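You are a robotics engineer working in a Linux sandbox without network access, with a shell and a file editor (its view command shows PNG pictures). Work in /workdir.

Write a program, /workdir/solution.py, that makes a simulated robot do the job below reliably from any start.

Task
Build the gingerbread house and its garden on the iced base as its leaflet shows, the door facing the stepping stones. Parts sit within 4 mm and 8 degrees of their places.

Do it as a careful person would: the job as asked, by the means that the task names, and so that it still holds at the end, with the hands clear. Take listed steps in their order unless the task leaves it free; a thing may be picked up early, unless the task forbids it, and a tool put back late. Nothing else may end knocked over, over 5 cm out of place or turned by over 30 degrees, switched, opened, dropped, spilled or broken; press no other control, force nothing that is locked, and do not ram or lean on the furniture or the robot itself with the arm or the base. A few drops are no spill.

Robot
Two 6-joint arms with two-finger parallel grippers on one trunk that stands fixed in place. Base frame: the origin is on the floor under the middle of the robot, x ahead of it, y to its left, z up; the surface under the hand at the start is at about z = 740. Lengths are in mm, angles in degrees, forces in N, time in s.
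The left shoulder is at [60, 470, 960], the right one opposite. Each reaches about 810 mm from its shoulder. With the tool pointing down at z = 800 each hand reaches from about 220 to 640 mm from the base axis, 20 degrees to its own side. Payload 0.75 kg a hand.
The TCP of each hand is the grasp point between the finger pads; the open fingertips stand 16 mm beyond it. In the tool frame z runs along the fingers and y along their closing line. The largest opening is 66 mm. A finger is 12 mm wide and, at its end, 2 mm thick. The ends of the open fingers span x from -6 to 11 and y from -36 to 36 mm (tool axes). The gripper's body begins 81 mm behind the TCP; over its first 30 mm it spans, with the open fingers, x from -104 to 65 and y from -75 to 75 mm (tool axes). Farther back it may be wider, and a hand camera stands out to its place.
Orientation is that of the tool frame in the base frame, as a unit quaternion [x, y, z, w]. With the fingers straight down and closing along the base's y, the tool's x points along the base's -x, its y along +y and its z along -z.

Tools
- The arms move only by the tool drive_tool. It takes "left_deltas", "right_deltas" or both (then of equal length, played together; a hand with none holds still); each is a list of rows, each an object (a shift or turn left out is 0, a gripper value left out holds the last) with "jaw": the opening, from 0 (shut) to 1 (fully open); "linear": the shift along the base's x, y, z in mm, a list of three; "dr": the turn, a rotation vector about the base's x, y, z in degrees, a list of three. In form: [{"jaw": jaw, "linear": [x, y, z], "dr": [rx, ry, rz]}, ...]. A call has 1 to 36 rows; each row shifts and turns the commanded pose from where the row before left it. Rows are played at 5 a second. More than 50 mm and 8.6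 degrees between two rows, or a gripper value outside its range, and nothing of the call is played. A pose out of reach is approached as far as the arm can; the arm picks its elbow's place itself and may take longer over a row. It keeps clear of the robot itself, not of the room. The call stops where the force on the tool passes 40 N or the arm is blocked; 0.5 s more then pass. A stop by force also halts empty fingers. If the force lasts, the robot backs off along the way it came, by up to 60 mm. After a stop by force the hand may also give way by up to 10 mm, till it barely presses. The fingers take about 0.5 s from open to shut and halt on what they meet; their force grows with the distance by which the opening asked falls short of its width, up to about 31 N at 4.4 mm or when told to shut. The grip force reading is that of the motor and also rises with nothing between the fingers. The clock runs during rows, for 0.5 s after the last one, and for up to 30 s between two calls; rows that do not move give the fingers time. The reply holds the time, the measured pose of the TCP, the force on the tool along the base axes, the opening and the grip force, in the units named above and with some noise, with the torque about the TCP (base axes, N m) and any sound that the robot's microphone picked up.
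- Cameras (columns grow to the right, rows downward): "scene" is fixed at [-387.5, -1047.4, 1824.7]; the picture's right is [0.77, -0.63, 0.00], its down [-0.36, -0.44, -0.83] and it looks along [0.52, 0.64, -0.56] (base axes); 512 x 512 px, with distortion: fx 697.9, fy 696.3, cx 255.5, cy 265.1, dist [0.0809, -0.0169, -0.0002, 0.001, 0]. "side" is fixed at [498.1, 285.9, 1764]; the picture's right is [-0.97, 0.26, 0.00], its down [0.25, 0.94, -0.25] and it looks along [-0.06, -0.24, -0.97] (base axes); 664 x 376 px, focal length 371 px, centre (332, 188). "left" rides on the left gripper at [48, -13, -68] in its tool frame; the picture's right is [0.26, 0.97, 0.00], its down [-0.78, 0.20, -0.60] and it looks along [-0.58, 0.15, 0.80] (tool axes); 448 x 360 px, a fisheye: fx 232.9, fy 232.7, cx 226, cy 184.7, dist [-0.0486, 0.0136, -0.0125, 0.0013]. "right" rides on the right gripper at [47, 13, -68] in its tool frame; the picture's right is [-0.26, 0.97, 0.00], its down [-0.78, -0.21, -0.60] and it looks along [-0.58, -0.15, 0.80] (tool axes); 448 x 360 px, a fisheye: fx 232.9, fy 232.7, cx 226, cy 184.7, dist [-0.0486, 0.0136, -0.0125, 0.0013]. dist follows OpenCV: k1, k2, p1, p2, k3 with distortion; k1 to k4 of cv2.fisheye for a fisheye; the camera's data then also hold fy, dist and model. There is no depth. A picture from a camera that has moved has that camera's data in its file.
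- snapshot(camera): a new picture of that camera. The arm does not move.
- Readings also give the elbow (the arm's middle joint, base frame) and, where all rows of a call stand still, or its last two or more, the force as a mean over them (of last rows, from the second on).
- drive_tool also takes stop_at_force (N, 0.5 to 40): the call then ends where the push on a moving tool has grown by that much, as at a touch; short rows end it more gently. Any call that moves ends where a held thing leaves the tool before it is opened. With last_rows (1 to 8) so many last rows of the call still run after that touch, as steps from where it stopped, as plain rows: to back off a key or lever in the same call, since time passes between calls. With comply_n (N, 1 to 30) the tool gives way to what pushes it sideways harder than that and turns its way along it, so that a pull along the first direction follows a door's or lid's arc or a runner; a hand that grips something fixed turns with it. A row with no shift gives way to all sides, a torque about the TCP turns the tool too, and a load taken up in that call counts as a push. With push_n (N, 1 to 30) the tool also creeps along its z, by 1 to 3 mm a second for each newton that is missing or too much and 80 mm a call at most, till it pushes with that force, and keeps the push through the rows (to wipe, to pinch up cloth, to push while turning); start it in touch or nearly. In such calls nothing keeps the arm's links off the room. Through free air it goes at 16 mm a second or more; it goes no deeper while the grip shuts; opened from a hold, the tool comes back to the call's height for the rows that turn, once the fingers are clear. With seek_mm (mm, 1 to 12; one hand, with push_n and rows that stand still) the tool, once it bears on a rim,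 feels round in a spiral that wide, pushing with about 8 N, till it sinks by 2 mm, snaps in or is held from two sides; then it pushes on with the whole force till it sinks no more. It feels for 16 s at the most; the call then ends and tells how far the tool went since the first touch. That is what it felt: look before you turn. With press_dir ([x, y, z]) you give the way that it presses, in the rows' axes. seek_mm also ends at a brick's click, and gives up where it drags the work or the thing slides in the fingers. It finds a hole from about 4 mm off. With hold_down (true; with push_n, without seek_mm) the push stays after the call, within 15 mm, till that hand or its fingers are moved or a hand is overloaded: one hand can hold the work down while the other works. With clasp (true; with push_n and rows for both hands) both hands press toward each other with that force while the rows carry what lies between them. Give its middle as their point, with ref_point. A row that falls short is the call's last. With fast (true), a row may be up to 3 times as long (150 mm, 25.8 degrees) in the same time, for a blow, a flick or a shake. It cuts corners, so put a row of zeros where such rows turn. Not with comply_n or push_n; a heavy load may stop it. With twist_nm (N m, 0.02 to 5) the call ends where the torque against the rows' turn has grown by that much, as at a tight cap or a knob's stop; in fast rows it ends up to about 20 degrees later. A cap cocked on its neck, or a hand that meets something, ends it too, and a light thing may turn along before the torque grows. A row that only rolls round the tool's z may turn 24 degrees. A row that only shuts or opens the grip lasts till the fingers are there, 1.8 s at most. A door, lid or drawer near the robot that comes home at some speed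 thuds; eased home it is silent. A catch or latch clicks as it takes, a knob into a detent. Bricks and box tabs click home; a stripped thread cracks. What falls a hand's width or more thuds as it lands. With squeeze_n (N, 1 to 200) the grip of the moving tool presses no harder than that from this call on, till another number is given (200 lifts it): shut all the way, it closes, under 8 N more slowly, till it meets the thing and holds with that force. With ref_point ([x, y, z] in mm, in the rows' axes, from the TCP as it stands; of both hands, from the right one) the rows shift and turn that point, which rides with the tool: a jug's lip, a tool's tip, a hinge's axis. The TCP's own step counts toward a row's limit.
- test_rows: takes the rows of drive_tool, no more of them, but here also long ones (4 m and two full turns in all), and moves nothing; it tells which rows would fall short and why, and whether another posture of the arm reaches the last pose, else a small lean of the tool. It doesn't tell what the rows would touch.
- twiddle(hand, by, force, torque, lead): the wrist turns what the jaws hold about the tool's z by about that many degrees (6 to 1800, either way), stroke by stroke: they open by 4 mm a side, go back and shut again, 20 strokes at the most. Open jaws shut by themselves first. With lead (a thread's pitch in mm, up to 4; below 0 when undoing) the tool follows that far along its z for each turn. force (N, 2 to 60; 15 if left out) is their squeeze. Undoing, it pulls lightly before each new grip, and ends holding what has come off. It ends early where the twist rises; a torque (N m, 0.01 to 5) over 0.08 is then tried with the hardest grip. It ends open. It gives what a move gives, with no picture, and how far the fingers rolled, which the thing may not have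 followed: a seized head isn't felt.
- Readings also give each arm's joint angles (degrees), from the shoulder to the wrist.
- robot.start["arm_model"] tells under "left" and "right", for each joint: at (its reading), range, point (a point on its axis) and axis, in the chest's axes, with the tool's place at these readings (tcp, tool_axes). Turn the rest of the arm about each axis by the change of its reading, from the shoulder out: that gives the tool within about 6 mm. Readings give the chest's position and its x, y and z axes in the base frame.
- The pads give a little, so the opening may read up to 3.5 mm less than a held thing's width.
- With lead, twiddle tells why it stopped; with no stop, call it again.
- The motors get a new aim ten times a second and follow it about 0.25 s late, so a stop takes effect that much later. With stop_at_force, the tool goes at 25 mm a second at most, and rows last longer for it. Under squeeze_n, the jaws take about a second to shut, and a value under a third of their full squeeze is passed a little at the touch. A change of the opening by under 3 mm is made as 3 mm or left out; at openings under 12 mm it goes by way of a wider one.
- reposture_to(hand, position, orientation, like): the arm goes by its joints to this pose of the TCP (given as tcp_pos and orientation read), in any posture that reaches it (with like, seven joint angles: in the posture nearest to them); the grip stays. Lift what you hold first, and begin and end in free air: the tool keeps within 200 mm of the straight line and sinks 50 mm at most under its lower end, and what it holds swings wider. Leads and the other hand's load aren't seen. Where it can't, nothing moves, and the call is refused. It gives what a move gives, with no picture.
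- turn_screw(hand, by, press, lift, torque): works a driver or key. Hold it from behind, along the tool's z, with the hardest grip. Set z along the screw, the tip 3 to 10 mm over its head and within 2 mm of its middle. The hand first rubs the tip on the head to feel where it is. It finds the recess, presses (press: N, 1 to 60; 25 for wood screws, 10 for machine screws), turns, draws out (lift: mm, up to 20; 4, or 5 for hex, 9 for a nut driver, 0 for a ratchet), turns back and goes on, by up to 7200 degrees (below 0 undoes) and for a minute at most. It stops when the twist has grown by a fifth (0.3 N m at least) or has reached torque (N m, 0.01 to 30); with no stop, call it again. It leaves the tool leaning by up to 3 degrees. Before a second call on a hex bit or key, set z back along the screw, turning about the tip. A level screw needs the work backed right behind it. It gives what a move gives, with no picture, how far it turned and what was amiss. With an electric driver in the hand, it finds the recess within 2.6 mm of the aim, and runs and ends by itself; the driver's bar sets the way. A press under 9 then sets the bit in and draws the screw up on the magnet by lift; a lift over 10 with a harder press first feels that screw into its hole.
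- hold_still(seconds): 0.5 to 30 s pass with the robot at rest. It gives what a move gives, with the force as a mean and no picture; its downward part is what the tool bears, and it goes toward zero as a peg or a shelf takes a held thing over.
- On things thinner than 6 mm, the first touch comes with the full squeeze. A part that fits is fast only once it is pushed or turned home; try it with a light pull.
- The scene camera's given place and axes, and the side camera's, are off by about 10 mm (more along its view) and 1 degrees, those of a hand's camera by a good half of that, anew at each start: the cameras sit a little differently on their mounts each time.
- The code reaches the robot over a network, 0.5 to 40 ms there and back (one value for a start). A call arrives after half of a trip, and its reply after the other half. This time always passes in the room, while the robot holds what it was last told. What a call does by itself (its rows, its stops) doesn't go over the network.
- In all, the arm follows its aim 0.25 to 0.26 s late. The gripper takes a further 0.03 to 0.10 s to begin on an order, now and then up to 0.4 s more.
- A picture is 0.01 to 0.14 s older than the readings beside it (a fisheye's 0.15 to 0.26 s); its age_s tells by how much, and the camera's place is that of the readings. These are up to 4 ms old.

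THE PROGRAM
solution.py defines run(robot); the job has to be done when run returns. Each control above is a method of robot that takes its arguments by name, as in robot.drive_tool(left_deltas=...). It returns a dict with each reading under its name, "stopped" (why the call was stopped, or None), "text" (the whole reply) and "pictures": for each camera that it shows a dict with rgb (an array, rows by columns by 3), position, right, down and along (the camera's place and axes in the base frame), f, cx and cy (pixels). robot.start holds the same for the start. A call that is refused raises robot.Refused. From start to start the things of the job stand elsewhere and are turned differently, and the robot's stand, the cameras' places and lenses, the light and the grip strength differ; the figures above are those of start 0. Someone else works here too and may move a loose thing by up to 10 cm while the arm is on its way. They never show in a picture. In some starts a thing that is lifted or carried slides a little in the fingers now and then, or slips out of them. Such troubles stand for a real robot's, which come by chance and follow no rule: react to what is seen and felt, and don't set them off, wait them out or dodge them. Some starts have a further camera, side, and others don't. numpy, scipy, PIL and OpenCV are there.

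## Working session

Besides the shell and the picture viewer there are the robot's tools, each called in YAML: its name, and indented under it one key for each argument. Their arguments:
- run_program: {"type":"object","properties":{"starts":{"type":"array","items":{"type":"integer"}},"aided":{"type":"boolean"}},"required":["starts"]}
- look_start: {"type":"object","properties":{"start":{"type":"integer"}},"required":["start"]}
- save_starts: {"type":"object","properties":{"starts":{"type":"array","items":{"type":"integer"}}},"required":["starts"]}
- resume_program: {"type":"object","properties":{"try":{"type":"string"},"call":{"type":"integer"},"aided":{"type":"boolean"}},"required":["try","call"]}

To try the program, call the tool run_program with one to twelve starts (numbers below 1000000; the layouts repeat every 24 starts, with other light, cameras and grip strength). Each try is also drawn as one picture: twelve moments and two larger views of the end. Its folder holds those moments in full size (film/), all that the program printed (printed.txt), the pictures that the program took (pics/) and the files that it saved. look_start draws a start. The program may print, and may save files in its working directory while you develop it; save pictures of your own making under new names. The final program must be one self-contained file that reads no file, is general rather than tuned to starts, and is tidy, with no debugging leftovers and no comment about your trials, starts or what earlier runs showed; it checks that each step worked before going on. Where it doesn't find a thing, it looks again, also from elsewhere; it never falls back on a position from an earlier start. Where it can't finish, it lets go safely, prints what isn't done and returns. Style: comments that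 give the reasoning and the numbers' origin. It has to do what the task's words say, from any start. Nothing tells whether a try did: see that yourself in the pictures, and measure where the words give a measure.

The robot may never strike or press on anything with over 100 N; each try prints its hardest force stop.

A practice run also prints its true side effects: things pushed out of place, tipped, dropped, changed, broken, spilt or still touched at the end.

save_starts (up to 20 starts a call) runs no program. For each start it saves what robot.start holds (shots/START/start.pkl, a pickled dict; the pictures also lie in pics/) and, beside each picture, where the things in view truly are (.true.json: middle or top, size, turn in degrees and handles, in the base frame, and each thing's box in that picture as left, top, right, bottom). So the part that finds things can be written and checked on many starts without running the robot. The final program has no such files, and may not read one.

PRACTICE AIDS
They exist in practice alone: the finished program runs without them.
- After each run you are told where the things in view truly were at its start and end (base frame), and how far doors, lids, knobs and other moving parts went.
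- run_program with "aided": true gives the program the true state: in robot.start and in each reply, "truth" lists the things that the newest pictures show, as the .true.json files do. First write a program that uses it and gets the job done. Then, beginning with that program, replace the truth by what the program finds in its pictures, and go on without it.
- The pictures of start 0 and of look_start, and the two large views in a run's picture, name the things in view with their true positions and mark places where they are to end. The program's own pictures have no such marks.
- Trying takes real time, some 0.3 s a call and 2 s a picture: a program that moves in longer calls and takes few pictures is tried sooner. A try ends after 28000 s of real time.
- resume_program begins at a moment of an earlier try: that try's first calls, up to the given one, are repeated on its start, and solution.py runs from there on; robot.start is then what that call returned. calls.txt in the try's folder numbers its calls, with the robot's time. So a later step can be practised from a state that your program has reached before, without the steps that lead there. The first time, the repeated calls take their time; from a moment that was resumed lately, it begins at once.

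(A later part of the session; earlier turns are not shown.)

View /workdir/tmp/a.png

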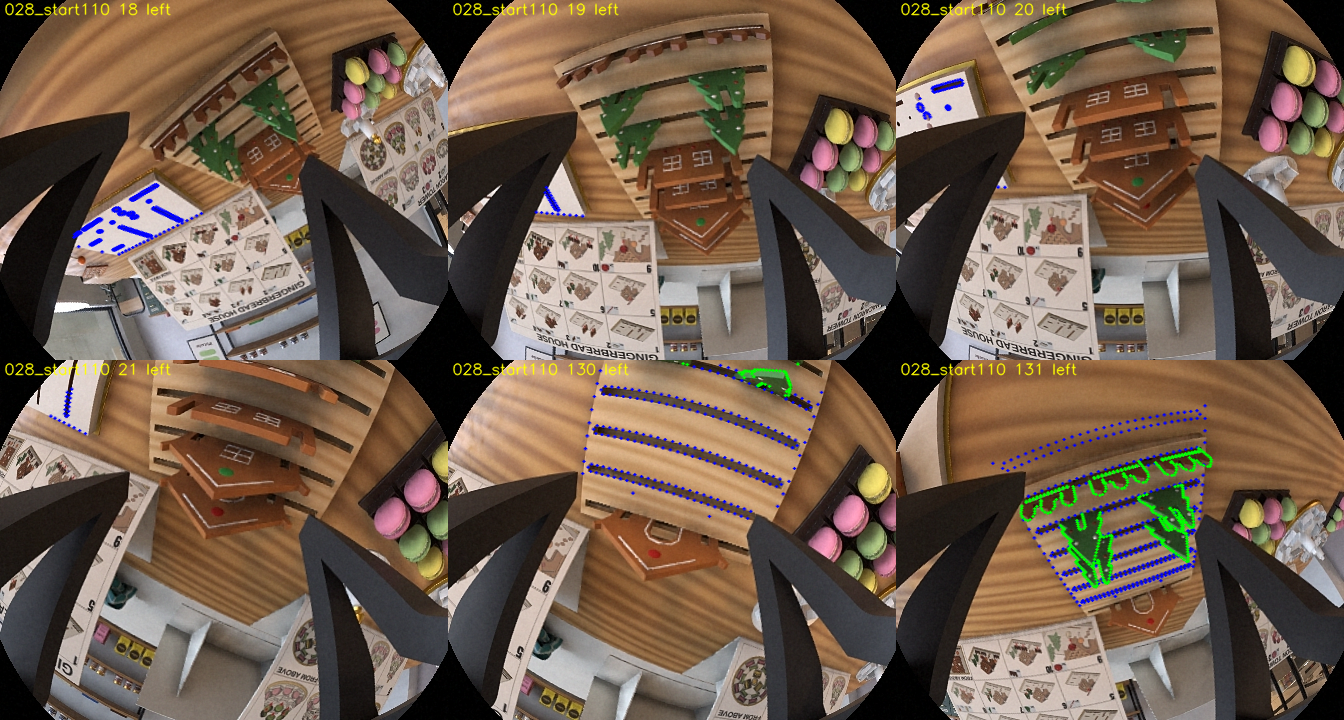

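```bash
cd /workdir; ls; ls src tmp | head -150; tail -30 tmp/f1.txt; tail -30 tmp/f2.txt; wc -l src/*
```

```text
build.py
note.txt
pics
runs
shots
solution.py
src
src_v2
src_v3
src_v4
src_v5
start0
tmp
src:
a_maths.py
b_kin.py
c_shapes.py
d_edges.py
e_vision.py
f_arm.py
g_bench.py
h_calibrate.py
i_survey.py
j_grasps.py
k_plan.py
l_handle.py
m_build.py

tmp:
CAL.pkl
D.pkl
RC.pkl
S.pkl
a.png
a.txt
all.sh
all0.png
all1.png
an6.py
an6b.py
an6c.py
an6d.py
an8.py
an9.py
b.png
b.txt
ba.py
ba2.py
ba3.py
c1.py
c2.py
c3.py
cal0.py
cam.py
cap.py
cap2.py
chk.py
chk2.py
d1.py
d10.py
d11.py
d2.py
d3.py
d4.py
d5.py
d6.py
d7.py
d8.py
d9.py
data.py
dbg.py
e1.py
e10.py
e11.py
e12.py
e13.py
e14.py
e15.py
e16.py
e17.py
e2.py
e3.py
e4.py
e5.py
e6.py
e7.py
e8.py
e9.py
e9b.py
ed.py
est.py
ev.py
ex.py
f1.txt
f2.txt
f3.py
f4.py
fake.py
fake2.py
fr.py
g1.py
g2.py
gp.py
h1.py
kfit.py
kfit2.py
kin.py
lg.py
lg2.py
lg3.py
lg4.py
lg5.py
lib.py
lib_extra.py
log.pkl
lst.py
m1.py
m2.py
m3.py
m4.py
m5.py
m6.py
m7.py
map.py
mv.py
mv2.py
mv3.py
mv4.py
mv5.py
mv6.py
note.txt
nt.sh
o1
o1.txt
o2
o2.txt
ov.py
p.py
p1.py
p2.py
p3.py
p4.py
p5.py
p6.py
pg.py
pl1.py
pl2.py
pl3.py
pl4.py
plot.py
r1.py
r2.py
r3.py
r4.py
rect.py
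rk.py
rk.sh
s0_left.png
s0_right.png
s0_scene.png
s0_side.png
s1.py
show.py
0 base [-160.    0.] wall:L>L1 wall:L>L1 wind:L>L1 door:L>L0 roof:R>R1 roof:R_ roof:R>R2 cand:R>R2 foot:L>L1 foot:L>L0 poin:L~>R2 poin:L12 rack [-140.    0.] loll:L_ base [-240.    0.] wall:L>L0 wall:L>L1 wind:L>L1 door:L>L0 roof:R>R1 roof:R_ roof:L>L0 cand:R>R2 foot:L>L5 foot:L   129 src/a_maths.py
    72 src/b_kin.py
   206 src/c_shapes.py
   145 src/d_edges.py
   322 src/e_vision.py
   179 src/f_arm.py
   211 src/g_bench.py
    58 src/h_calibrate.py
   303 src/i_survey.py
    89 src/j_grasps.py
   383 src/k_plan.py
   316 src/l_handle.py
   270 src/m_build.py
  2683 total
```

```bash
cd /workdir; ps aux | grep python | head; cat tmp/all.sh; cat src/a_maths.py src/b_kin.py src/c_shapes.py
```

```text
agent    12596  0.0  0.0   4320  2648 ?        S    23:27   0:00 grep python
#!/bin/bash
cd /workdir/tmp; export OMP_NUM_THREADS=1 OPENBLAS_NUM_THREADS=1
python3 fake2.py 0 1 2 3 4 5 6 7 8 9 10 11 > f1.txt 2>&1 &
python3 fake2.py 12 13 14 15 16 17 18 19 20 21 22 23 > f2.txt 2>&1; wait
"""Build the gingerbread house and its garden on the iced base, in the leaflet's order.

Units are mm, degrees and N. A pose is a 4x4 matrix; most helpers take whole stacks of them.
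"""
import contextlib
import heapq
import itertools

import cv2
import numpy as np
from scipy.optimize import least_squares
from scipy.spatial.transform import Rotation

TABLE = 740.0   # height of the table top, from the task
X, Y, Z = np.eye(3)


class Trouble(Exception):
    """A step did not work out; the caller looks again and tries anew."""


# ---------------------------------------------------------------------------------------------
# Poses
# ---------------------------------------------------------------------------------------------

def shift(x=0.0, y=0.0, z=0.0):
    x, y, z = np.broadcast_arrays(x, y, z)
    pose = np.tile(np.eye(4), x.shape + (1, 1))
    pose[..., :3, 3] = np.stack([x, y, z], -1)
    return pose


def turn(axis, angle):
    """Rotation about axis 0, 1 or 2 (x, y or z)."""
    angle = np.radians(angle)
    pose = np.tile(np.eye(4), np.shape(angle) + (1, 1))
    i, j = (axis + 1) % 3, (axis + 2) % 3
    pose[..., i, i] = pose[..., j, j] = np.cos(angle)
    pose[..., j, i] = np.sin(angle)
    pose[..., i, j] = -np.sin(angle)
    return pose


def flat(x, y, yaw, z=TABLE):
    return shift(x, y, z) @ turn(2, yaw)


def inverse(pose):
    out = np.array(pose)
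    out[..., :3, :3] = np.swapaxes(pose[..., :3, :3], -1, -2)
    out[..., :3, 3] = -np.einsum('...ij,...j->...i', out[..., :3, :3], pose[..., :3, 3])
    return out


def apply(pose, points):
    """Points (n, 3) carried by one pose or by each pose of a stack; a single point works too."""
    points = np.asarray(points, float)
    if points.ndim == 1:
        return pose[..., :3, :3] @ points + pose[..., :3, 3]
    return points @ np.swapaxes(pose[..., :3, :3], -1, -2) + pose[..., None, :3, 3]


def nudge(step):
    """The pose for a shift step[:3] and a rotation vector step[3:]."""
    pose = shift(*step[:3])
    pose[:3, :3] = cv2.Rodrigues(np.radians(np.array(step[3:], float)))[0]
    return pose


def difference(a, b):
    """Shift and rotation vector, in the outer frame's axes, that lead from pose a to pose b."""
    rotation = Rotation.from_matrix(b[:3, :3] @ a[:3, :3].T).as_rotvec(degrees=True)
    return np.r_[b[:3, 3] - a[:3, 3], rotation]


def apart(a, b):
    """The distance between two poses, where a degree counts as 5 mm."""
    return norm(difference(a, b) * [1, 1, 1, 5, 5, 5])


def moved(pose, step):
    """The pose shifted by step[:3] and turned about its own origin by step[3:] (outer axes)."""
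    out = np.array(pose)
    out[..., :3, 3] += step[:3]
    if len(step) > 3:
        out[..., :3, :3] = nudge(step)[:3, :3] @ pose[..., :3, :3]
    return out


def raised(pose, height):
    return moved(pose, height * Z)


def norm(v):
    return np.linalg.norm(v, axis=-1)


def unit(v):
    return v / np.maximum(norm(v), 1e-9)[..., None]


def angle_between(a, b):
    return np.degrees(np.arccos(np.clip((unit(a) * unit(b)).sum(-1), -1, 1)))


def heading(v):
    return np.degrees(np.arctan2(v[..., 1], v[..., 0]))


def yaw_of(pose):
    return heading(pose[..., :3, 0])


def wrap(angle):
    return (angle + 180.0) % 360.0 - 180.0


def grid(*axes):
    """All combinations of the axes' values, as one flat array per axis."""
    return [a.ravel() for a in np.meshgrid(*axes, indexing='ij')]


def span(low, high, step):
    return np.arange(low, high + step / 2, step)


def aim(bearing, tilt=0.0, roll=0.0):
    """Tool orientation: fingers `tilt` off straight down, pointing out along `bearing`."""
    return turn(2, bearing) @ turn(1, 180.0 - np.asarray(tilt)) @ turn(2, roll)


# ---------------------------------------------------------------------------------------------
# Kinematics (link lengths and joint ranges as robot.start["arm_model"] gives them)
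# ---------------------------------------------------------------------------------------------

UPPER_ARM = np.array([59.55, 0.0, 300.0])
FOREARM, HAND = 300.0, 199.74
# The ranges less what a reading can be off the true angle. The wrist stays bent by 7 degrees or
# more: straight, it is singular and the two rolls would whirl.
JOINT_LOW = np.array([-100.0, -75.0, 14.0, -150.0, 7.0, -168.0])
JOINT_HIGH = np.array([170.0, 69.4, 170.0, 150.0, 120.0, 168.0])


class Chain:
    """One arm's joints: waist, shoulder, elbow, forearm roll, wrist bend, tool roll."""

    def __init__(self, name):
        self.sign = 1.0 if name == 'right' else -1.0
        self.shoulder = np.array([60.0, -470.0 * self.sign, 960.0])

    def links(self, q):
        """The frame after each joint, and last the tool's."""
        q = np.moveaxis(np.asarray(q, float), -1, 0)
        frames = [shift(*self.shoulder) @ turn(2, self.sign * q[0])]
        for step in (turn(1, q[1]), shift(*UPPER_ARM) @ turn(1, q[2]),
                     shift(z=FOREARM) @ turn(2, self.sign * q[3]), turn(1, q[4]),
                     turn(2, self.sign * q[5]), shift(z=HAND)):
            frames.append(frames[-1] @ step)
        return frames

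    def forward(self, q):
        return self.links(q)[-1]

    def jacobian(self, q, point=None):
        """Shift (mm) of a point on the tool and turn (degrees), per degree of each joint."""
        frames = self.links(q)
        point = frames[-1][:3, 3] if point is None else point
        axes = np.array([f[:3, k] * (self.sign if k == 2 else 1.0)
                         for f, k in zip(frames, (2, 1, 1, 2, 1, 2))])
        levers = point - np.array([f[:3, 3] for f in frames[:6]])
        return np.vstack([np.radians(np.cross(axes, levers)).T, axes.T])

    def solve(self, pose):
        """Joint angles (elbow up) for tool poses; beyond reach the elbow comes out straight."""
        wrist = pose[..., :3, 3] - HAND * pose[..., :3, 2] - self.shoulder
        upper, far = norm(UPPER_ARM), norm(wrist)
        crank = np.degrees(np.arctan2(UPPER_ARM[0], UPPER_ARM[2]))

        def corner(a, b, opposite):
            cosine = (a * a + b * b - opposite * opposite) / (2 * a * b)
            return np.degrees(np.arccos(np.clip(cosine, -1, 1)))

        waist = heading(wrist)
        shoulder = angle_between(wrist, Z) - corner(upper, far, FOREARM) - crank
        elbow = 180.0 - corner(upper, FOREARM, far) + crank
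        rest = inverse(turn(2, waist) @ turn(1, shoulder + elbow)) @ pose
        return np.stack([self.sign * waist, shoulder, elbow, self.sign * heading(rest[..., :3, 2]),
                         angle_between(rest[..., :3, 2], Z),
                         self.sign * np.degrees(np.arctan2(rest[..., 2, 1], -rest[..., 2, 0]))], -1)

    def lifted(self, pose, height):
        """A pose that much higher, and drawn in toward the shoulder as far as reach demands."""
        inward = unit((self.shoulder - pose[:3, 3]) * [1, 1, 0])
        tries = np.array([moved(pose, height * Z + d * inward) for d in (0, 15, 30, 60, 100)])
        q = self.solve(tries[np.argmax(self.slack(tries) > 0)])
        return self.forward(np.clip(q, JOINT_LOW, JOINT_HIGH))

    def slack(self, pose):
        """Degrees left to the nearest joint limit; below 0 the pose is out of reach."""
        q = self.solve(pose)
        return np.minimum(q - JOINT_LOW - [0, 0, 6, 0, 0, 0], JOINT_HIGH - q).min(-1)


# ---------------------------------------------------------------------------------------------
# The kit's shapes, measured on close-up pictures of its parts
# ---------------------------------------------------------------------------------------------

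class Solid:
    """An outline in x and z, either `thick` along y or else spun about z; its origin is `at`."""
    CELL, RIM = 0.5, 60.0   # the distance map's cell size and how far it extends past the outline

    def __init__(self, half, thick=None, at=(0, 0, 0)):
        half = np.array(half, float)
        self.half, self.thick, self.at = half, thick, np.array(at, float)
        self.outline = np.vstack([half, [p * [-1, 1] for p in half[::-1] if p[0] > 0]])
        self.low, high = self.outline.min(0) - self.RIM, self.outline.max(0) + self.RIM
        inside = np.zeros(np.ceil((high - self.low) / self.CELL).astype(int)[::-1], np.uint8)
        corners = np.round((self.outline - self.low) / self.CELL * 16).astype(np.int32)
        cv2.fillPoly(inside, [corners], 1, shift=4)
        outward, inward = (cv2.distanceTransform(m, cv2.DIST_L2, 5) for m in (1 - inside, inside))
        self.map = (outward - np.maximum(inward - 1, 0)) * self.CELL
        width, bottom, top = half[:, 0].max(), half[:, 1].min(), half[:, 1].max()
        self.centre = self.at + (bottom + top) / 2 * Z
        self.size = np.array([width, thick / 2 if thick else width, (top - bottom) / 2])

    def planar(self, x, z):
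        """Distance from the outline, negative inside; never more than about RIM."""
        rows, columns = self.map.shape
        i = np.clip((z - self.low[1]) / self.CELL + 0.5, 0, rows - 1).astype(np.intp)
        j = np.clip((x - self.low[0]) / self.CELL + 0.5, 0, columns - 1).astype(np.intp)
        return self.map[i, j]

    def distance(self, p):
        p = p - self.at
        if self.thick is None:
            return self.planar(np.hypot(p[..., 0], p[..., 1]), p[..., 2])
        a, b = self.planar(p[..., 0], p[..., 2]), np.abs(p[..., 1]) - self.thick / 2
        return np.hypot(np.maximum(a, 0), np.maximum(b, 0)) + np.minimum(np.maximum(a, b), 0)


def box(x, y, z, at=(0, 0, 0)):
    return Solid([(x / 2, 0), (x / 2, z)], y, at)


# Each kind is a list of solids in one frame: z up, the origin in the middle of its underside
# (a lollipop's in its ball, the candy stick's halfway along).
BALL, BALL_RADIUS = 52.0, 11.25   # a lollipop's ball: height of its middle over the stick's end
KNOB = -6 * X
SOLIDS = {
    'wall': [Solid([(54, 0), (54, 60), (45.6, 60), (44.1, 57), (44.1, 32), (35.9, 32), (35.9, 57),
                    (34.4, 60)], 7)],
    'window gable': [Solid([(36.4, 0), (37.9, 3), (37.9, 23.3), (46.1, 23.3), (46.1, 3), (47.6, 0),
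                            (55.5, 0), (55.5, 20), (59.5, 34), (66.7, 42), (62.8, 45.8),
                            (56, 42.6), (0, 90)], 7)],
    'footed tree': [Solid([(15, 0), (15, 9), (26, 9), (15.5, 31), (20.3, 31), (11, 49.5),
                           (15, 49.5), (7.2, 67), (5.1, 67), (3.6, 64), (3.6, 38)], 6)],
    'pointed tree': [Solid([(3.6, 29.5), (3.6, 3), (5.1, 0), (26, 0), (15.5, 22), (20.3, 22),
                            (11, 40.5), (15, 40.5), (0, 74)], 6)],
    'fence': [Solid([(25, 0), (25, 32), (19.35, 38), (13.7, 32), (13.7, 21), (5.65, 21),
                     (5.65, 32), (0, 38)], 6)],
    # A roof's plate, the pad under it that fits between the gables, and the meringue on top.
    'roof': [box(73, 120, 6.7, 1.8 * Z), box(50, 69, 1.8),
             Solid([(9.4, 8), (9.6, 20), (6.6, 25.3), (0, 31)], at=KNOB)],
    'candy stick': [Solid([(4.5, -55), (4.5, 55)])],
    'lollipop': [Solid([(1.2, -BALL), (2.3, 1.5 - BALL)] + [
        (BALL_RADIUS * np.sin(a), -BALL_RADIUS * np.cos(a)) for a in np.linspace(0.2, np.pi, 16)])],
    'stem': [Solid([(2.6, 0), (4, 2), (4, 14), (9, 14), (9.3, 19), (6.5, 36), (4, 36), (4, 42),
                    (2.4, 44)])],
    'cap': [Solid([(13.4, 0), (14.8, 2.8), (13.9, 8), (9.3, 15.3)])],
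    'base': [box(268, 200, 2), box(256, 188, 18)],
    'rack': [box(277, 198, 16)],
    'block': [box(80, 190, 20)],
    'leaflet': [Solid([(125, 0), (0, 270)], 420)],   # an A3 card that leans back on its stand
}
SOLIDS['door gable'] = [Solid([(0, 39), (6.3, 37.3), (10.8, 32.8), (12.5, 26.5), (12.5, 0)]
                              + [tuple(p) for p in SOLIDS['window gable'][0].half], 7)]
PLATES = ('wall', 'window gable', 'door gable', 'footed tree', 'pointed tree', 'fence')
HOLDERS = ('base', 'rack', 'block')

# The base: x toward the trees, -y toward the fences. Its slots (x, y, size in x and y) and holes
# (x, y, radius) leave a part some 0.6 mm of play to each side.
BASE_TOP, SLOT_DEPTH, HOLE_DEPTH = 18.0, 9.0, 14.0
SLOTS = [(-77, 28, 8.2, 109.3), (7, 28, 8.2, 109.3), (90, 57, 31.3, 7.2), (90, -18, 31.3, 7.2),
         (-95, -81, 51.3, 7.2), (30, -81, 51.3, 7.2), (92, -81, 51.3, 7.2)]
HOLES = [(-85, -52, 2.8), (2, -52, 2.8), (43, -47, 4.4)]
STONES = [(-35, -30, 6.1), (-39, -46, 6.1), (-32, -62, 6.1), (-35, -80, 6.1)]
SUNK, PLANTED = BASE_TOP - SLOT_DEPTH, BASE_TOP - HOLE_DEPTH
PITCH = 40.2   # of the gables' slopes
# A roof lies on the slopes with its eave in the gables' hooks, scallops hanging down.
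ROOF_SEAT = shift(56, 0, BASE_TOP + 42.6) @ turn(1, PITCH) @ shift(-35.7, 0, -1.8)

# The leaflet, picture by picture: what goes where on the base. The order within a picture is free.
LEAFLET = [
    [('wall', flat(x, 28, 90, SUNK)) for x in (-77, 7)],
    [('window gable', flat(-35, 68, 0, BASE_TOP)), ('door gable', flat(-35, -12, 0, BASE_TOP))],
    [('roof', flat(-35, 28, yaw, 0) @ ROOF_SEAT) for yaw in (0, 180)],
    [('candy stick', shift(-35, 28, BASE_TOP + 100) @ turn(0, 90))],
    [('footed tree', flat(90, y, 0, SUNK)) for y in (57, -18)],
    [('pointed tree', flat(90, y, 90, BASE_TOP)) for y in (57, -18)],
    [('stem', shift(43, -47, PLANTED))]
    + [('lollipop', shift(x, -52, PLANTED + BALL)) for x in (-85, 2)],
    [('cap', shift(43, -47, PLANTED + 36))],
    [('fence', flat(x, -81, 0, SUNK)) for x in (-95, 30, 92)],
]
PARTS = sum(LEAFLET, [])
# No finger fits into the groove between the roofs, so the candy stick's seat is where it is let go.
FALL = {'candy stick': 4.8}   # from there to where it comes to rest

# The ways in which a loose part lies on a level top, as its pose over that top; steadiest first.
RESTS = {kind: [shift(z=SOLIDS[kind][0].thick / 2) @ turn(0, 90)] for kind in PLATES}
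RESTS.update({'roof': [shift()], 'candy stick': [shift(z=4.5) @ turn(0, 90)],
              'lollipop': [shift(z=BALL_RADIUS) @ turn(0, 79.8)],
              'stem': [shift(z=9.2) @ turn(0, 99.4) @ shift(z=-19), shift()],
              'cap': [shift(), shift(z=15.3) @ turn(0, 180)]})


class Thing:
    """Something on the table or in a hand."""

    def __init__(self, kind, pose):
        self.kind, self.pose = kind, pose
        self.seat = None   # once built in: its pose on the base
        self.lost = False   # it is not at its pose any more
        solids = SOLIDS[kind]
        low = np.min([solid.centre - solid.size for solid in solids], axis=0)
        high = np.max([solid.centre + solid.size for solid in solids], axis=0)
        self.middle, self.size = (low + high) / 2, (high - low) / 2

    @property
    def centre(self):
        return apply(self.pose, self.middle)

    def distance(self, points, within=55.0):
        """From the surface, negative inside; past `within` the bounding box stands in for it."""
        local = (points - self.pose[:3, 3]) @ self.pose[:3, :3]
        out = norm(np.maximum(np.abs(local - self.middle) - self.size, 0))
        near = out < within
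        out[near] = np.min([solid.distance(local[near]) for solid in SOLIDS[self.kind]], axis=0)
        return out


# ---------------------------------------------------------------------------------------------
# The hand as a cloud of balls (x, y, z, radius in the tool frame)
# ---------------------------------------------------------------------------------------------

TIP_X, TIP_Z, TIP_HALF = 3.3, 15.5, 5.4   # middle and half width of a fingertip's edge


def finger_balls():
    """A finger is a wedge that widens by 0.3 and thickens by 0.36 mm for each mm from its tip."""
    balls = []
    for depth in (1, 3, 6, 10, 14, 19, 25, 32, 40, 50, 60, 72, 85):
        grown = min(depth, 68)
        radius, half = 1 + 0.14 * grown, TIP_HALF + 0.3 * grown
        for x in np.linspace(radius - half, half - radius, 4):
            balls.append((TIP_X - 0.03 * grown + x, 0.08 * grown + radius, TIP_Z - depth, radius))
    return np.array(balls)


FINGER = finger_balls()
BODY = np.array([(0, y, -97, 21) for y in span(-57, 57, 19)]                     # rail
                + [(0, 0, z, 34) for z in (-125, -160, -195)]                    # motor, wrist
                + [(-45, 0, -122, 20), (-80, -6, -116, 26), (-80, 6, -116, 26)]  # housing
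                + [(50, y, -73, 14) for y in (-13, 13)] + [(35, 0, -95, 16)])    # camera


HAND_BALLS = np.vstack([FINGER, FINGER * [1, -1, 1, 1], BODY])
OPEN = 66.0   # the largest opening


def hand_balls(gap):
    """The balls at one opening, or at each of many."""
    sides = np.repeat([0.5, -0.5, 0], [len(FINGER), len(FINGER), len(BODY)])
    return HAND_BALLS + np.multiply.outer(gap, np.outer(sides, [0, 1, 0, 0]))


def carried(pose, balls):
    points = apply(pose, balls[..., :3])
    return np.concatenate([points, np.broadcast_to(balls[..., 3:], points.shape[:-1] + (1,))], -1)


def part_balls(solid):
    """Balls along a solid's rim, or along its axis if it is round."""
    if solid.thick is None:
        heights = np.linspace(solid.half[0, 1], solid.half[-1, 1], 14)[1:-1]
        return np.c_[0 * heights, 0 * heights, heights, np.interp(heights, *solid.half.T[::-1])]
    points, normals = along(np.vstack([solid.outline, solid.outline[:1]]), 14)
    radius = min(solid.size)
    if solid.size[2] == radius:   # a slab that lies flat
        x, y = grid(*(np.linspace(radius - s, s - radius, 6) for s in solid.size[:2]))
        return np.c_[x, y, 0 * x + radius, 0 * x + radius]
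    return np.insert(points - radius * normals, [1, 2], [0, radius], axis=1)


def along(corners, step):
    """Points along an open, anticlockwise 2D polyline, each with its outward normal."""
    points, normals = [], []
    for a, b in zip(corners[:-1], corners[1:]):
        count = max(1, round(norm(b - a) / step))
        points += [a + (b - a) * (k + 0.5) / count for k in range(count)]
        normals += [unit(b - a)[::-1] * [1, -1]] * count
    return np.array(points), np.array(normals)


FOREARM_BALLS = np.array([(0, 0, z, 38.0) for z in span(0, 300, 37.5)])
PART_BALLS = {kind: np.vstack([part_balls(solid) + [*solid.at, 0] for solid in solids])
              for kind, solids in SOLIDS.items()}
```

```bash
cd /workdir; cat src/d_edges.py src/e_vision.py
```

```text
# ---------------------------------------------------------------------------------------------
# The edges by which each kind shows in a picture
# ---------------------------------------------------------------------------------------------
# An edge sample is a row of ten numbers: a point, two unit vectors and a bevel. On a solid the
# vectors are the normals of the faces that meet there, and the sample shows where the camera sees
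# just one of them. With PAINTED for its bevel it lies on a face: the vectors are that face's
# normal and the way out of the coloured patch.
PAINTED = -1.0


def samples(points, first, second, bevel=0.0):
    points, first, second = (a.reshape(-1, 3) for a in np.broadcast_arrays(points, first, second))
    return np.c_[points, first, second, np.full(len(points), bevel)]


def placed(pose, edges):
    first, second = (edges[:, k:k + 3] @ pose[:3, :3].T for k in (3, 6))
    return np.c_[apply(pose, edges[:, :3]), first, second, edges[:, 9]]


def solid_edges(solid, step=3.5, bevel=0.0):
    if solid.thick:
        loop = np.vstack([solid.outline, solid.outline[:1]])
        points, normals = (np.insert(a, 1, 0, axis=1) for a in along(loop, step))
        corners, sides = np.insert(solid.outline, 1, 0, axis=1), along(loop, 1e6)[1]
        sides = np.insert(sides, 1, 0, axis=1)
        return np.vstack([row for side in (Y, -Y) for row in (
            samples(points + side * solid.thick / 2, normals, side, bevel),
            samples(corners + side * solid.thick / 5, sides, np.roll(sides, 1, axis=0)))])

    def spun(flat_points, offset=0.0):
        return apply(turn(2, span(0, 345, 15) + offset), np.insert(flat_points, 1, 0, axis=1))

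    points, normals = along(solid.half, step)
    sides = np.vstack([[0, -1], along(solid.half, 1e6)[1], [0, 1]])
    rims = solid.half[:, 0] > 2
    return np.vstack([samples(spun(points), spun(normals, -7.5), spun(normals, 7.5)),
                      samples(*(spun(a[rims]) for a in (solid.half, sides[:-1], sides[1:])))])


def opening_edges(corners, height, step):
    """The rim of a slot, hole or stone in a level face whose colour lies outside it."""
    points, normals = along(np.vstack([corners, corners[:1]]), step)
    return samples(np.insert(points, 2, height, axis=1), Z, -np.insert(normals, 2, 0, axis=1), PAINTED)


def slot_edges(x, y, length, width, height):
    corners = np.array([(1, -1), (1, 1), (-1, 1), (-1, -1)]) * [length / 2, width / 2] + [x, y]
    return opening_edges(corners, height, 4.0 if max(length, width) < 60 else 7.0)


def hole_edges(x, y, radius, height):
    corners = apply(turn(2, span(0, 324, 36)), X * radius / np.cos(np.radians(18)))[:, :2]
    return opening_edges(corners + [x, y], height, 1e6)


def top_edges(solid, step):
    edges = solid_edges(solid, step)
    return edges[edges[:, 2] > solid.half[:, 1].max() - 0.1]


def roof_edges():
    """The plate, the meringue, and four rows of six arcs of icing that bulge toward the eave."""
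    plate, _, knob = SOLIDS['roof']
    row, arc, phase = grid(span(-27.8, 20.2, 16), 18.33 * span(-2.5, 2.5, 1),
                           (-0.35, -0.12, 0.12, 0.35))
    points = np.c_[row + 9.6 * np.cos(np.pi * phase), arc + 18.33 * phase, 0 * row + 8.8]
    out = unit(np.c_[0 * row + 18.33, 9.6 * np.pi * np.sin(np.pi * phase), 0 * row])
    icing = np.vstack([samples(points + 1.3 * side * out, Z, side * out, PAINTED)
                       for side in (1, -1)] + [placed(shift(*KNOB), solid_edges(knob, 4.4))])
    return {'ginger': placed(shift(*plate.at), solid_edges(plate, 7, 0.6)),
            'sugar': icing[knob.distance(icing[:, :3] + 0.5 * icing[:, 3:6]) > -0.2]}


def lollipop_edges(colour):
    edges = solid_edges(SOLIDS['lollipop'][0], 2.0)
    return {colour: edges[edges[:, 2] > 1 - BALL_RADIUS], 'paper': edges[edges[:, 2] < -BALL_RADIUS - 1]}


def on_both_faces(points, out, relief):
    points, out = (np.insert(a, 1, 0, axis=1) for a in (points, out))
    return np.vstack([samples(points + relief * side, side, out, PAINTED) for side in (Y, -Y)])


def dot_edges(height=62.0, radius=5.5, relief=3.7):
    """The round sweet on a gable, whose colour tells the two gables apart."""
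    out = apply(turn(2, span(0, 345, 15)), X)[:, :2]
    return on_both_faces(radius * out + [0, height], out, relief)


def icing_edges(lines, half=1.0, relief=3.5, step=7.0):
    """Lines of icing, 2 mm wide, on a plate; each stands for its mirror image too."""
    points, out = map(np.vstack, zip(*(along(np.array(line, float), step) for line in lines)))
    points, out = (np.vstack([a, (a * [-1, 1])[points[:, 0] > 0]]) for a in (points, out))
    return np.vstack([on_both_faces(points + half * side * out, side * out, relief)
                      for side in (1, -1)])


def window(x, z, half):
    """The bars of a window, each in two halves; those left of the part's middle are left out."""
    rows = [[(x + k * half, z + j * half) for k in (-1, 0, 1) if x + k * half >= 0]
            for j in (-1, 0, 1)]
    return rows + list(zip(*rows))


def leaflet_edges():
    """The card's foot and the lower half of its two sides."""
    face, slant = unit(np.array([-270.0, 0, 125])), unit(np.array([125.0, 0, 270]))
    sides = [samples(span(5, 150, 10)[:, None] * slant - 125 * X + 210 * out, face, out, PAINTED)
             for out in (Y, -Y)]
    return np.vstack([samples(span(-200, 200, 20)[:, None] * Y - 125 * X + Z, face, -slant, PAINTED),
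                      *sides])


RACK_FLOOR, RACK_TOP, RACK_SLOTS = 5.0, 16.0, span(-123, 123, 41)
EDGES = {kind: {colour: solid_edges(SOLIDS[kind][0], step, 0.6)} for kind, colour, step in (
    ('wall', 'ginger', 5), ('window gable', 'ginger', 5),
    ('footed tree', 'green', 3.5), ('pointed tree', 'green', 3.5), ('fence', 'cocoa', 3.5),
    ('stem', 'cream', 2.5), ('cap', 'red', 2.5))}
EAVES = [(35, 53.9), (0, 82.9)]
EDGES['door gable'] = {
    'ginger': np.array([edge for edge in EDGES['window gable']['ginger'] if norm(edge[:3]) > 14]),
    'red': dot_edges(),
    'sugar': icing_edges([EAVES, [(16, 3), (16, 28), (13.6, 37.4), (7.8, 43.5), (0, 46)]])}
EDGES['window gable'].update(green=dot_edges(), sugar=icing_edges([EAVES] + window(0, 28, 12)))
EDGES['wall']['sugar'] = icing_edges(window(16, 35, 9))
EDGES['fence']['sugar'] = icing_edges([[(0, 15.8), (22, 15.8)]], 1.1, 3.1, 4.0)
EDGES['leaflet'] = {'sugar': leaflet_edges()}
EDGES['lollipop'], HELD_LOLLIPOP = lollipop_edges('orange'), lollipop_edges('glaze')
EDGES['roof'] = roof_edges()
EDGES['candy stick'] = {'red': np.vstack([   # bands of 10 mm, red and white by turns
    solid_edges(Solid([(4.5, z - 5), (4.5, z + 5)])) for z in span(-50, 50, 20)])}
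EDGES['base'] = {'white': np.vstack([top_edges(SOLIDS['base'][1], 12)]
                                    + [slot_edges(*slot, BASE_TOP) for slot in SLOTS]
                                    + [hole_edges(*hole, BASE_TOP) for hole in HOLES + STONES])}
EDGES['rack'] = {'wood': np.vstack([top_edges(SOLIDS['rack'][0], 14)] + [
    slot_edges(x, 0, 8.2, 186, RACK_TOP) for x in RACK_SLOTS])}
# The block is nearly of the table's colour; its holes and the sweets on it make it stand out.
EDGES['block'] = {
    'wood': np.vstack([solid_edges(SOLIDS['block'][0], 9)] + [
        hole_edges(-18, y, radius, 20) for y, radius in ((69, 2.8), (23, 2.8), (-23, 4.4))]),
    'red': np.vstack([placed(shift(27.5, 0, 24.5) @ turn(0, 90), EDGES['candy stick']['red']),
                      placed(shift(-18, -68, 20), EDGES['cap']['red'])])}


# ---------------------------------------------------------------------------------------------
# Pictures
# ---------------------------------------------------------------------------------------------

# A colour is a list of limits (a, b, l, c): each asks that a ln(R/G) + b ln(G/B) + l ln(G/level)
# + c be positive, and is met in full at 0.5. `level` is the green of the table in that picture.
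COLOURS = {
    'white': [(0, -1.3, 1.3, 0.2)],
    'sugar': [(-3, -3, 1, 1.0)],
    'wood': [(-3, -3, 0.6, 1.7), (0, 6, 0, -0.6), (5, 0, 0, 0.3), (0, 0, 1.5, 1.5)],
    'ginger': [(9, -5, 0, -1.1), (7, 0, 0, -1.8), (-2, 2, 0, 1.0)],
    'green': [(-4, 1, 0, -0.7)],
    'cocoa': [(7, -4.5, -1, -0.75), (0, 0, -2, -0.3), (6, 0, 0, -0.5)],
    'orange': [(4, 2.5, 1.2, -2.9), (-2, 3, 0, 0.3)],
    'red': [(3, -3, 0, -0.75)],
    'cream': [(-5, -2, 0.3, 1.25), (0, 10, 0, -0.35), (8, 0, 0, 0.8), (0, 0, 2, 1.6)],
}
COLOURS.update(paper=COLOURS['sugar'], glaze=COLOURS['orange'])
# Small pale or glossy things take on the tint of what is near: grey by the fingers, tan by the
# table. Any change of colour counts as their edge.
FICKLE = ('cream', 'paper', 'glaze')


class View:
    """One picture of a hand camera, with the camera's pose (x right, y down, z along)."""
    FIELD = 57.0   # degrees off the axis at which the fisheye's round picture ends

    def __init__(self, picture, pose, hands):
        self.rgb, self.pose, self.hands = np.float32(picture['rgb']), pose, hands
        self.focal = np.array([picture['f'], picture['fy']])
        self.middle = np.array([picture['cx'], picture['cy']])
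        self.lens = [*picture['dist'][3::-1], 1.0]
        self.balance = np.ones(3, np.float32)
        self.maps = {}

    @property
    def eye(self):
        return self.pose[:3, 3]

    def project(self, points):
        local = (points - self.eye) @ self.pose[:3, :3]
        sideways = norm(local[..., :2]) + 1e-9
        angle = np.minimum(np.arctan2(sideways, local[..., 2]), 1.3)
        scale = angle * np.polyval(self.lens, angle ** 2) / sideways
        return local[..., :2] * scale[..., None] * self.focal + self.middle

    def frames(self, points):
        """Which points fall within the picture, a few pixels from its border."""
        pixels = self.project(points)
        return ((angle_between(points - self.eye, self.pose[:3, 2]) < self.FIELD)
                & (pixels > 4).all(-1) & (pixels < np.array(self.rgb.shape[1::-1]) - 5).all(-1))

    def shows(self, points, things=()):
        return self.frames(points) & in_sight(self.eye, points, self.hands, things)

    def tints(self):
        """ln(R/G), ln(G/B) and ln(G/level) for each pixel; the 6 keeps dark grain quiet."""
        logs = np.log(cv2.GaussianBlur(self.rgb, (0, 0), 0.6) * self.balance + 6)
        red, green, blue = np.moveaxis(logs, -1, 0)
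        wooden = (green - blue > 0.25) & (red - green > 0.15) & (red - green < 0.5)
        level = np.percentile(green[wooden], 60) if wooden.mean() > 0.01 else np.log(110)
        return np.dstack([red - green, green - blue, green - level])

    def likeness(self, colour):
        """How much each pixel looks like that colour, from 0 to 1."""
        if 'tints' not in self.maps:
            self.maps['tints'] = self.tints()
        if colour not in self.maps:
            limits = np.float32(COLOURS[colour])
            worst = (self.maps['tints'] @ limits[:, :3].T + limits[:, 3]).min(-1)
            self.maps[colour] = np.clip(worst + 0.5, 0, 1)
        return self.maps[colour]

    def slope(self, colour, blur):
        """The gradient of the blurred likeness, scaled to 1 across a clean edge.

        For a FICKLE colour any change counts: this gives its gradient's xx, 2 xy and yy.
        """
        image = np.log(self.rgb + 20) if colour in FICKLE else self.likeness(colour)
        smooth = cv2.GaussianBlur(image, (0, 0), blur)
        x, y = (cv2.Sobel(smooth, -1, k, 1 - k, ksize=1, scale=1.25 * np.hypot(blur, 1))
                for k in (1, 0))
        if colour not in FICKLE:
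            return cv2.merge([x, y])
        products = cv2.merge([(x * x).sum(-1), 2 * (x * y).sum(-1), (y * y).sum(-1)])
        size = np.sqrt(products[..., :1] + products[..., 2:]) + 1e-6
        return products / size / (size + 0.4)


def in_sight(eye, points, balls, things):
    """Which points the eye sees past the balls (the arms) and the things."""
    reach = norm(eye - points)
    way = (eye - points) / reach[:, None]
    centres = balls[:, :3] - eye
    depth = np.clip(-way @ centres.T, 0, reach[:, None])
    miss = (centres ** 2).sum(1) + depth * (depth + 2 * way @ centres.T)
    free = (miss > (balls[:, 3] + 1) ** 2).all(1)
    steps = np.r_[span(1.5, 30, 1.5), span(34, 150, 4)]   # finer than the thinnest plate
    for thing in things:
        nearest, size = np.clip(((thing.centre - points) * way).sum(1), 0, reach), norm(thing.size)
        rays = np.flatnonzero(free & (norm(points + nearest[:, None] * way - thing.centre) < size))
        if len(rays):
            gone = np.minimum(np.maximum(nearest[rays, None] - size, 0) + steps, reach[rays, None])
            marched = points[rays, None] + way[rays, None] * gone[..., None]
            free[rays] = (thing.distance(marched, 0.5) > -0.3).all(1)
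    return free


def sample(image, pixels):
    pixels = np.float32(pixels)
    return cv2.remap(image, pixels[..., 0], pixels[..., 1], cv2.INTER_LINEAR,
                     borderMode=cv2.BORDER_REPLICATE)


def showing(edges, eye):
    """The edge samples that face an eye: their points, the ways out across them, their courses."""
    points, first, second, bevel = np.split(edges, (3, 6, 9), axis=1)
    sight = unit(eye - points)
    a, b = (first * sight).sum(1, keepdims=True), (second * sight).sum(1, keepdims=True)
    out = unit(np.sign(a) * (a * second - b * first))
    keep = np.where(bevel == PAINTED, a > 0.3, a * b < 0)[:, 0]
    cut = np.minimum(*((normal * out).sum(1, keepdims=True) for normal in (first, second)))
    points = points - np.maximum(bevel, 0) * cut * out
    return points[keep], out[keep], unit(np.cross(out, sight))[keep]


class Trace:
    """Where one colour's edges of a thing should lie in one view, and how they move with it."""

    def __init__(self, view, colour, edges, thing, pivot, others):
        self.view, self.colour = view, colour
        points, out, course = showing(edges, apply(inverse(thing.pose), view.eye))
        points = apply(thing.pose, points)
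        out, course = out @ thing.pose[:3, :3].T, course @ thing.pose[:3, :3].T
        seen = view.shows(points + 0.8 * out, [thing, *others])
        points, out, course = points[seen], out[seen], course[seen]
        self.points, self.pixels = points, view.project(points)
        self.course = unit(view.project(points + 0.1 * course) - self.pixels)
        self.out = self.course[:, ::-1] * [1, -1]
        self.out *= np.sign(((view.project(points + 0.1 * out) - self.pixels) * self.out).sum(1)
                            )[:, None]
        axes = pivot[:3, :3].T[:, None]
        levers = np.radians(np.cross(axes, points - pivot[:3, 3]))
        moves = np.concatenate([axes + 0 * points, levers])
        self.motion = (view.project(points + 0.1 * moves) - self.pixels) / 0.1   # (6, n, 2)

    def agreement(self, steps, slope):
        """For each small step of the thing, the colour's summed fall across the edges."""
        pixels = self.pixels + np.tensordot(steps, self.motion, 1)
        x, y = np.float32(self.out.T)
        weights = np.c_[x * x, x * y, y * y] if self.colour in FICKLE else -np.c_[x, y]
        return (sample(slope, pixels) * weights).sum((1, 2))

    def offsets(self, reach):
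        """Pixels outward to the likeliest edge on each sample's normal, and how sure each is."""
        ticks = span(-reach - 2, reach + 2, 0.5)
        line = self.pixels[:, None] + ticks[:, None] * self.out[:, None]
        rgb = sum(sample(self.view.rgb, line + k * self.course[:, None]) for k in (-1, 0, 1)) / 3
        like = sample(self.view.likeness(self.colour), line)
        contrast = norm(rgb[:, 3:] - rgb[:, :-3])   # over 1.5 px, about the lens's blur
        contrast = (contrast[:, 1:] + contrast[:, :-1])[:, 2:-2] / 2
        inner, outer = like[:, :-8] / 2 + like[:, 1:-7] / 2, like[:, 8:] / 2 + like[:, 7:-1] / 2
        # The colour should end here; a mere change of shade within it counts for less.
        fitting = np.clip(0.25 * inner + 1.5 * (inner - outer), 0.6 * (self.colour in FICKLE), 1)
        best = np.clip((np.sqrt(contrast) * fitting).argmax(1), 1, contrast.shape[1] - 2)
        rows = np.arange(len(best))
        for _ in range(2):   # the colours choose the edge, the contrast's peak places it
            best = np.clip(best - 1 + np.argmax([contrast[rows, best + k] for k in (-1, 0, 1)], 0),
                           1, contrast.shape[1] - 2)
        before, peak, after = (contrast[rows, best + k] for k in (-1, 0, 1))
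        fraction = 0.5 * (before - after) / np.minimum(before - 2 * peak + after, -1e-6)
        sure = fitting[rows, best] * np.clip(peak / 20 - 0.25, 0, 1) * (np.abs(fraction) <= 0.5)
        return ticks[4:-4][best] + 0.5 * np.clip(fraction, -0.5, 0.5), sure


class Fit:
    """A thing's pose, fitted to pictures from a guess.

    `spread` tells how far off the guess may be, as six deviations along and about the axes of
    `pivot`. The result has `pose`, `count` (edge samples in sight), `share` (of them that lie
    on a fitting edge), `match` (how well that bears the pose out) and `information` (what the
    pictures tell of the six values).
    """

    def __init__(self, kind, guess, views, spread, others=(), pivot=None, edges=None):
        self.thing, self.guess, self.views, self.others = Thing(kind, guess), guess, views, others
        self.pivot, self.edges = guess if pivot is None else pivot, edges or EDGES[kind]
        self.spread, self.step = np.array(spread, float), np.zeros(6)
        self.information = np.zeros((6, 6))
        self.search()
        for reach in (3.0, 2.0, 1.5):
            self.refine(reach)
        self.thing.pose = self.pose

    @property
    def pose(self):
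        return self.pivot @ nudge(self.step) @ inverse(self.pivot) @ self.guess

    @property
    def doubt(self):
        return np.sqrt(np.diag(np.linalg.inv(self.information + np.diag(self.spread ** -2))))

    def traces(self):
        self.thing.pose = self.pose
        pivot = self.pivot @ shift(*self.step[:3])
        traces = [Trace(view, colour, edges, self.thing, pivot, self.others)
                  for view in self.views for colour, edges in self.edges.items()]
        return [trace for trace in traces if len(trace.pixels)]

    def search(self):
        """Try many steps, then ever closer ones around the best, on ever sharper pictures."""
        random = np.random.default_rng(0)
        for blur, shares in ((3.0, (1.0, 0.45, 0.25)), (1.2, (0.2, 0.1, 0.05))):
            traces, best = self.traces(), np.zeros((1, 6))
            count = sum(len(trace.pixels) for trace in traces)
            if not count:
                return
            slopes = [trace.view.slope(trace.colour, blur) for trace in traces]
            for share in shares:
                size = 1200 if share == 1 else 300
                steps = np.vstack([best, best[random.integers(len(best), size=size)]
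                                   + random.normal(size=(size, 6)) * self.spread * share])
                score = sum(t.agreement(steps, slope) for t, slope in zip(traces, slopes)) / count
                score -= 0.003 * (((self.step + steps) / self.spread) ** 2).sum(1)
                best = steps[np.argsort(-score)[:12]]
            self.step = self.step + best[0]

    def refine(self, reach):
        traces = self.traces()
        colours = np.array([trace.colour for trace in traces for _ in trace.pixels])
        self.count, self.share, self.match = len(colours), 0.0, 0.0
        if self.count < 8:
            return
        offsets, sure = np.hstack([trace.offsets(reach) for trace in traces])
        rates = np.hstack([(trace.motion * trace.out).sum(-1) for trace in traces]).T
        prior, change = np.diag(self.spread ** -2), np.zeros(6)
        for _ in range(6):
            # Errors of neighbouring samples go together, so each counts as if good to 0.6 px.
            weights = sure / (1 + ((offsets - rates @ change) / (0.35 * reach)) ** 2) / 0.6 ** 2
            self.information = rates.T @ (rates * weights[:, None])
            change = np.linalg.solve(self.information + prior,
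                                     rates.T @ (weights * offsets) - prior @ self.step)
        self.step = self.step + change
        hits = np.minimum(2 * sure, 1) * (np.abs(offsets - rates @ change) < 1.0)
        self.match = self.share = hits.mean()
        if self.thing.kind == 'lollipop':   # its ball fits any pose: the stick has to show as well
            self.match = min(hits[colours == colour].sum() / max((colours == colour).sum(), 20)
                             for colour in self.edges)


def mosaic(views, colours, ground, others=()):
    """The likeness to each colour at a level grid of points, from the views that show it best."""
    coarse = ground[::4, ::4]
    total, maps = 1e-12, np.zeros((len(colours), *ground.shape[:2]), np.float32)
    for view in views:
        # Near and steep views show the most, and smear upright things the least.
        weight = ((view.eye[2] - coarse[..., 2]) * 250 / norm(coarse - view.eye) ** 2) ** 8
        weight *= view.shows(coarse.reshape(-1, 3), others).reshape(weight.shape)
        weight, pixels = (cv2.warpAffine(np.float32(a), np.eye(2, 3) * 4, ground.shape[1::-1],
                                         borderMode=cv2.BORDER_REPLICATE)
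                          for a in (weight, view.project(coarse)))
        total = total + weight
        maps += weight * [sample(view.likeness(colour), pixels) for colour in colours]
    return maps / total


def sweep(kind, rest, views, others=(), count=3, allowed=None):
    """Likely poses, best first, for a thing that lies as in pose `rest`, anywhere on the table.

    The views are laid onto the level of its edges and matched with those edges at every yaw.
    `allowed` tells for a grid of points where the thing's middle may be.
    """
    thing = Thing(kind, rest)
    size, rest = norm(thing.size), moved(rest, thing.centre * [-1, -1, 0])
    cell = 3.0 if size > 90 else 2.0 if size > 60 else 1.6
    marks, is_round = {}, SOLIDS[kind][0].thick is None and abs(rest[2, 2]) > 0.99
    for colour, edges in EDGES[kind].items():
        if is_round:   # of its rims only the widest stands out from above
            edges = edges[norm(edges[:, :2]) > 0.8 * thing.size[0]]
        points, out, _ = showing(edges, apply(inverse(rest), rest[:3, 3] + [30, 20, 3000]))
        if len(points):
            marks[colour] = apply(rest, points), out @ rest[:3, :3].T
    level = np.median(np.vstack([points for points, _ in marks.values()])[:, 2])
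    ground = np.stack(np.broadcast_arrays(span(150, 850, cell), span(-560, 540, cell)[:, None],
                                          level), -1)
    maps = [cv2.GaussianBlur(image, (0, 0), 0.8) for image in mosaic(views, marks, ground, others)]
    half = int(size / cell) + 6
    best, best_yaw = np.zeros(ground.shape[:2], np.float32), np.zeros(ground.shape[:2])
    for yaw in [0] if is_round else np.linspace(0, 360, int(2.6 * size / cell), endpoint=False):
        score = 0.0
        for image, (points, out) in zip(maps, marks.values()):
            stencil = np.zeros((2 * half + 1,) * 2, np.float32)
            for cells, weight in ((-1, 1.0), (1, -0.5), (3, -0.5)):
                spots = np.int32(np.round(apply(turn(2, yaw), points / cell + cells * out))) + half
                np.add.at(stencil, (spots[:, 1], spots[:, 0]), weight / len(spots) / len(marks))
            score = score + cv2.filter2D(image, -1, stencil)
        best_yaw[score > best], best = yaw, np.maximum(best, score)
    if allowed:
        best *= allowed(ground)
    poses = []
    while len(poses) < count and best.max() > 0.04:
        row, column = np.unravel_index(best.argmax(), best.shape)
        poses.append(flat(*ground[row, column, :2], best_yaw[row, column], 0) @ rest)
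        cv2.circle(best, (int(column), int(row)), int(min(size / 2, 30) / cell) + 2, 0, -1)
    return poses


def agreements(kind, poses, views, blur):
    """For poses that are turned much alike: how many edge samples the views bear out."""
    scores, middle = np.zeros(len(poses)), poses[len(poses) // 2]
    for view in views:
        for colour in set(EDGES[kind]) - set(FICKLE):
            points, out, _ = showing(EDGES[kind][colour], apply(inverse(middle), view.eye))
            spots = apply(poses, points)
            seen = view.frames(spots)
            if seen.any():
                pixels = view.project(spots)
                out = unit(view.project(apply(poses, points + 0.1 * out)) - pixels)
                scores -= (seen * (sample(view.slope(colour, blur), pixels) * out).sum(-1)).sum(1)
    return scores
```

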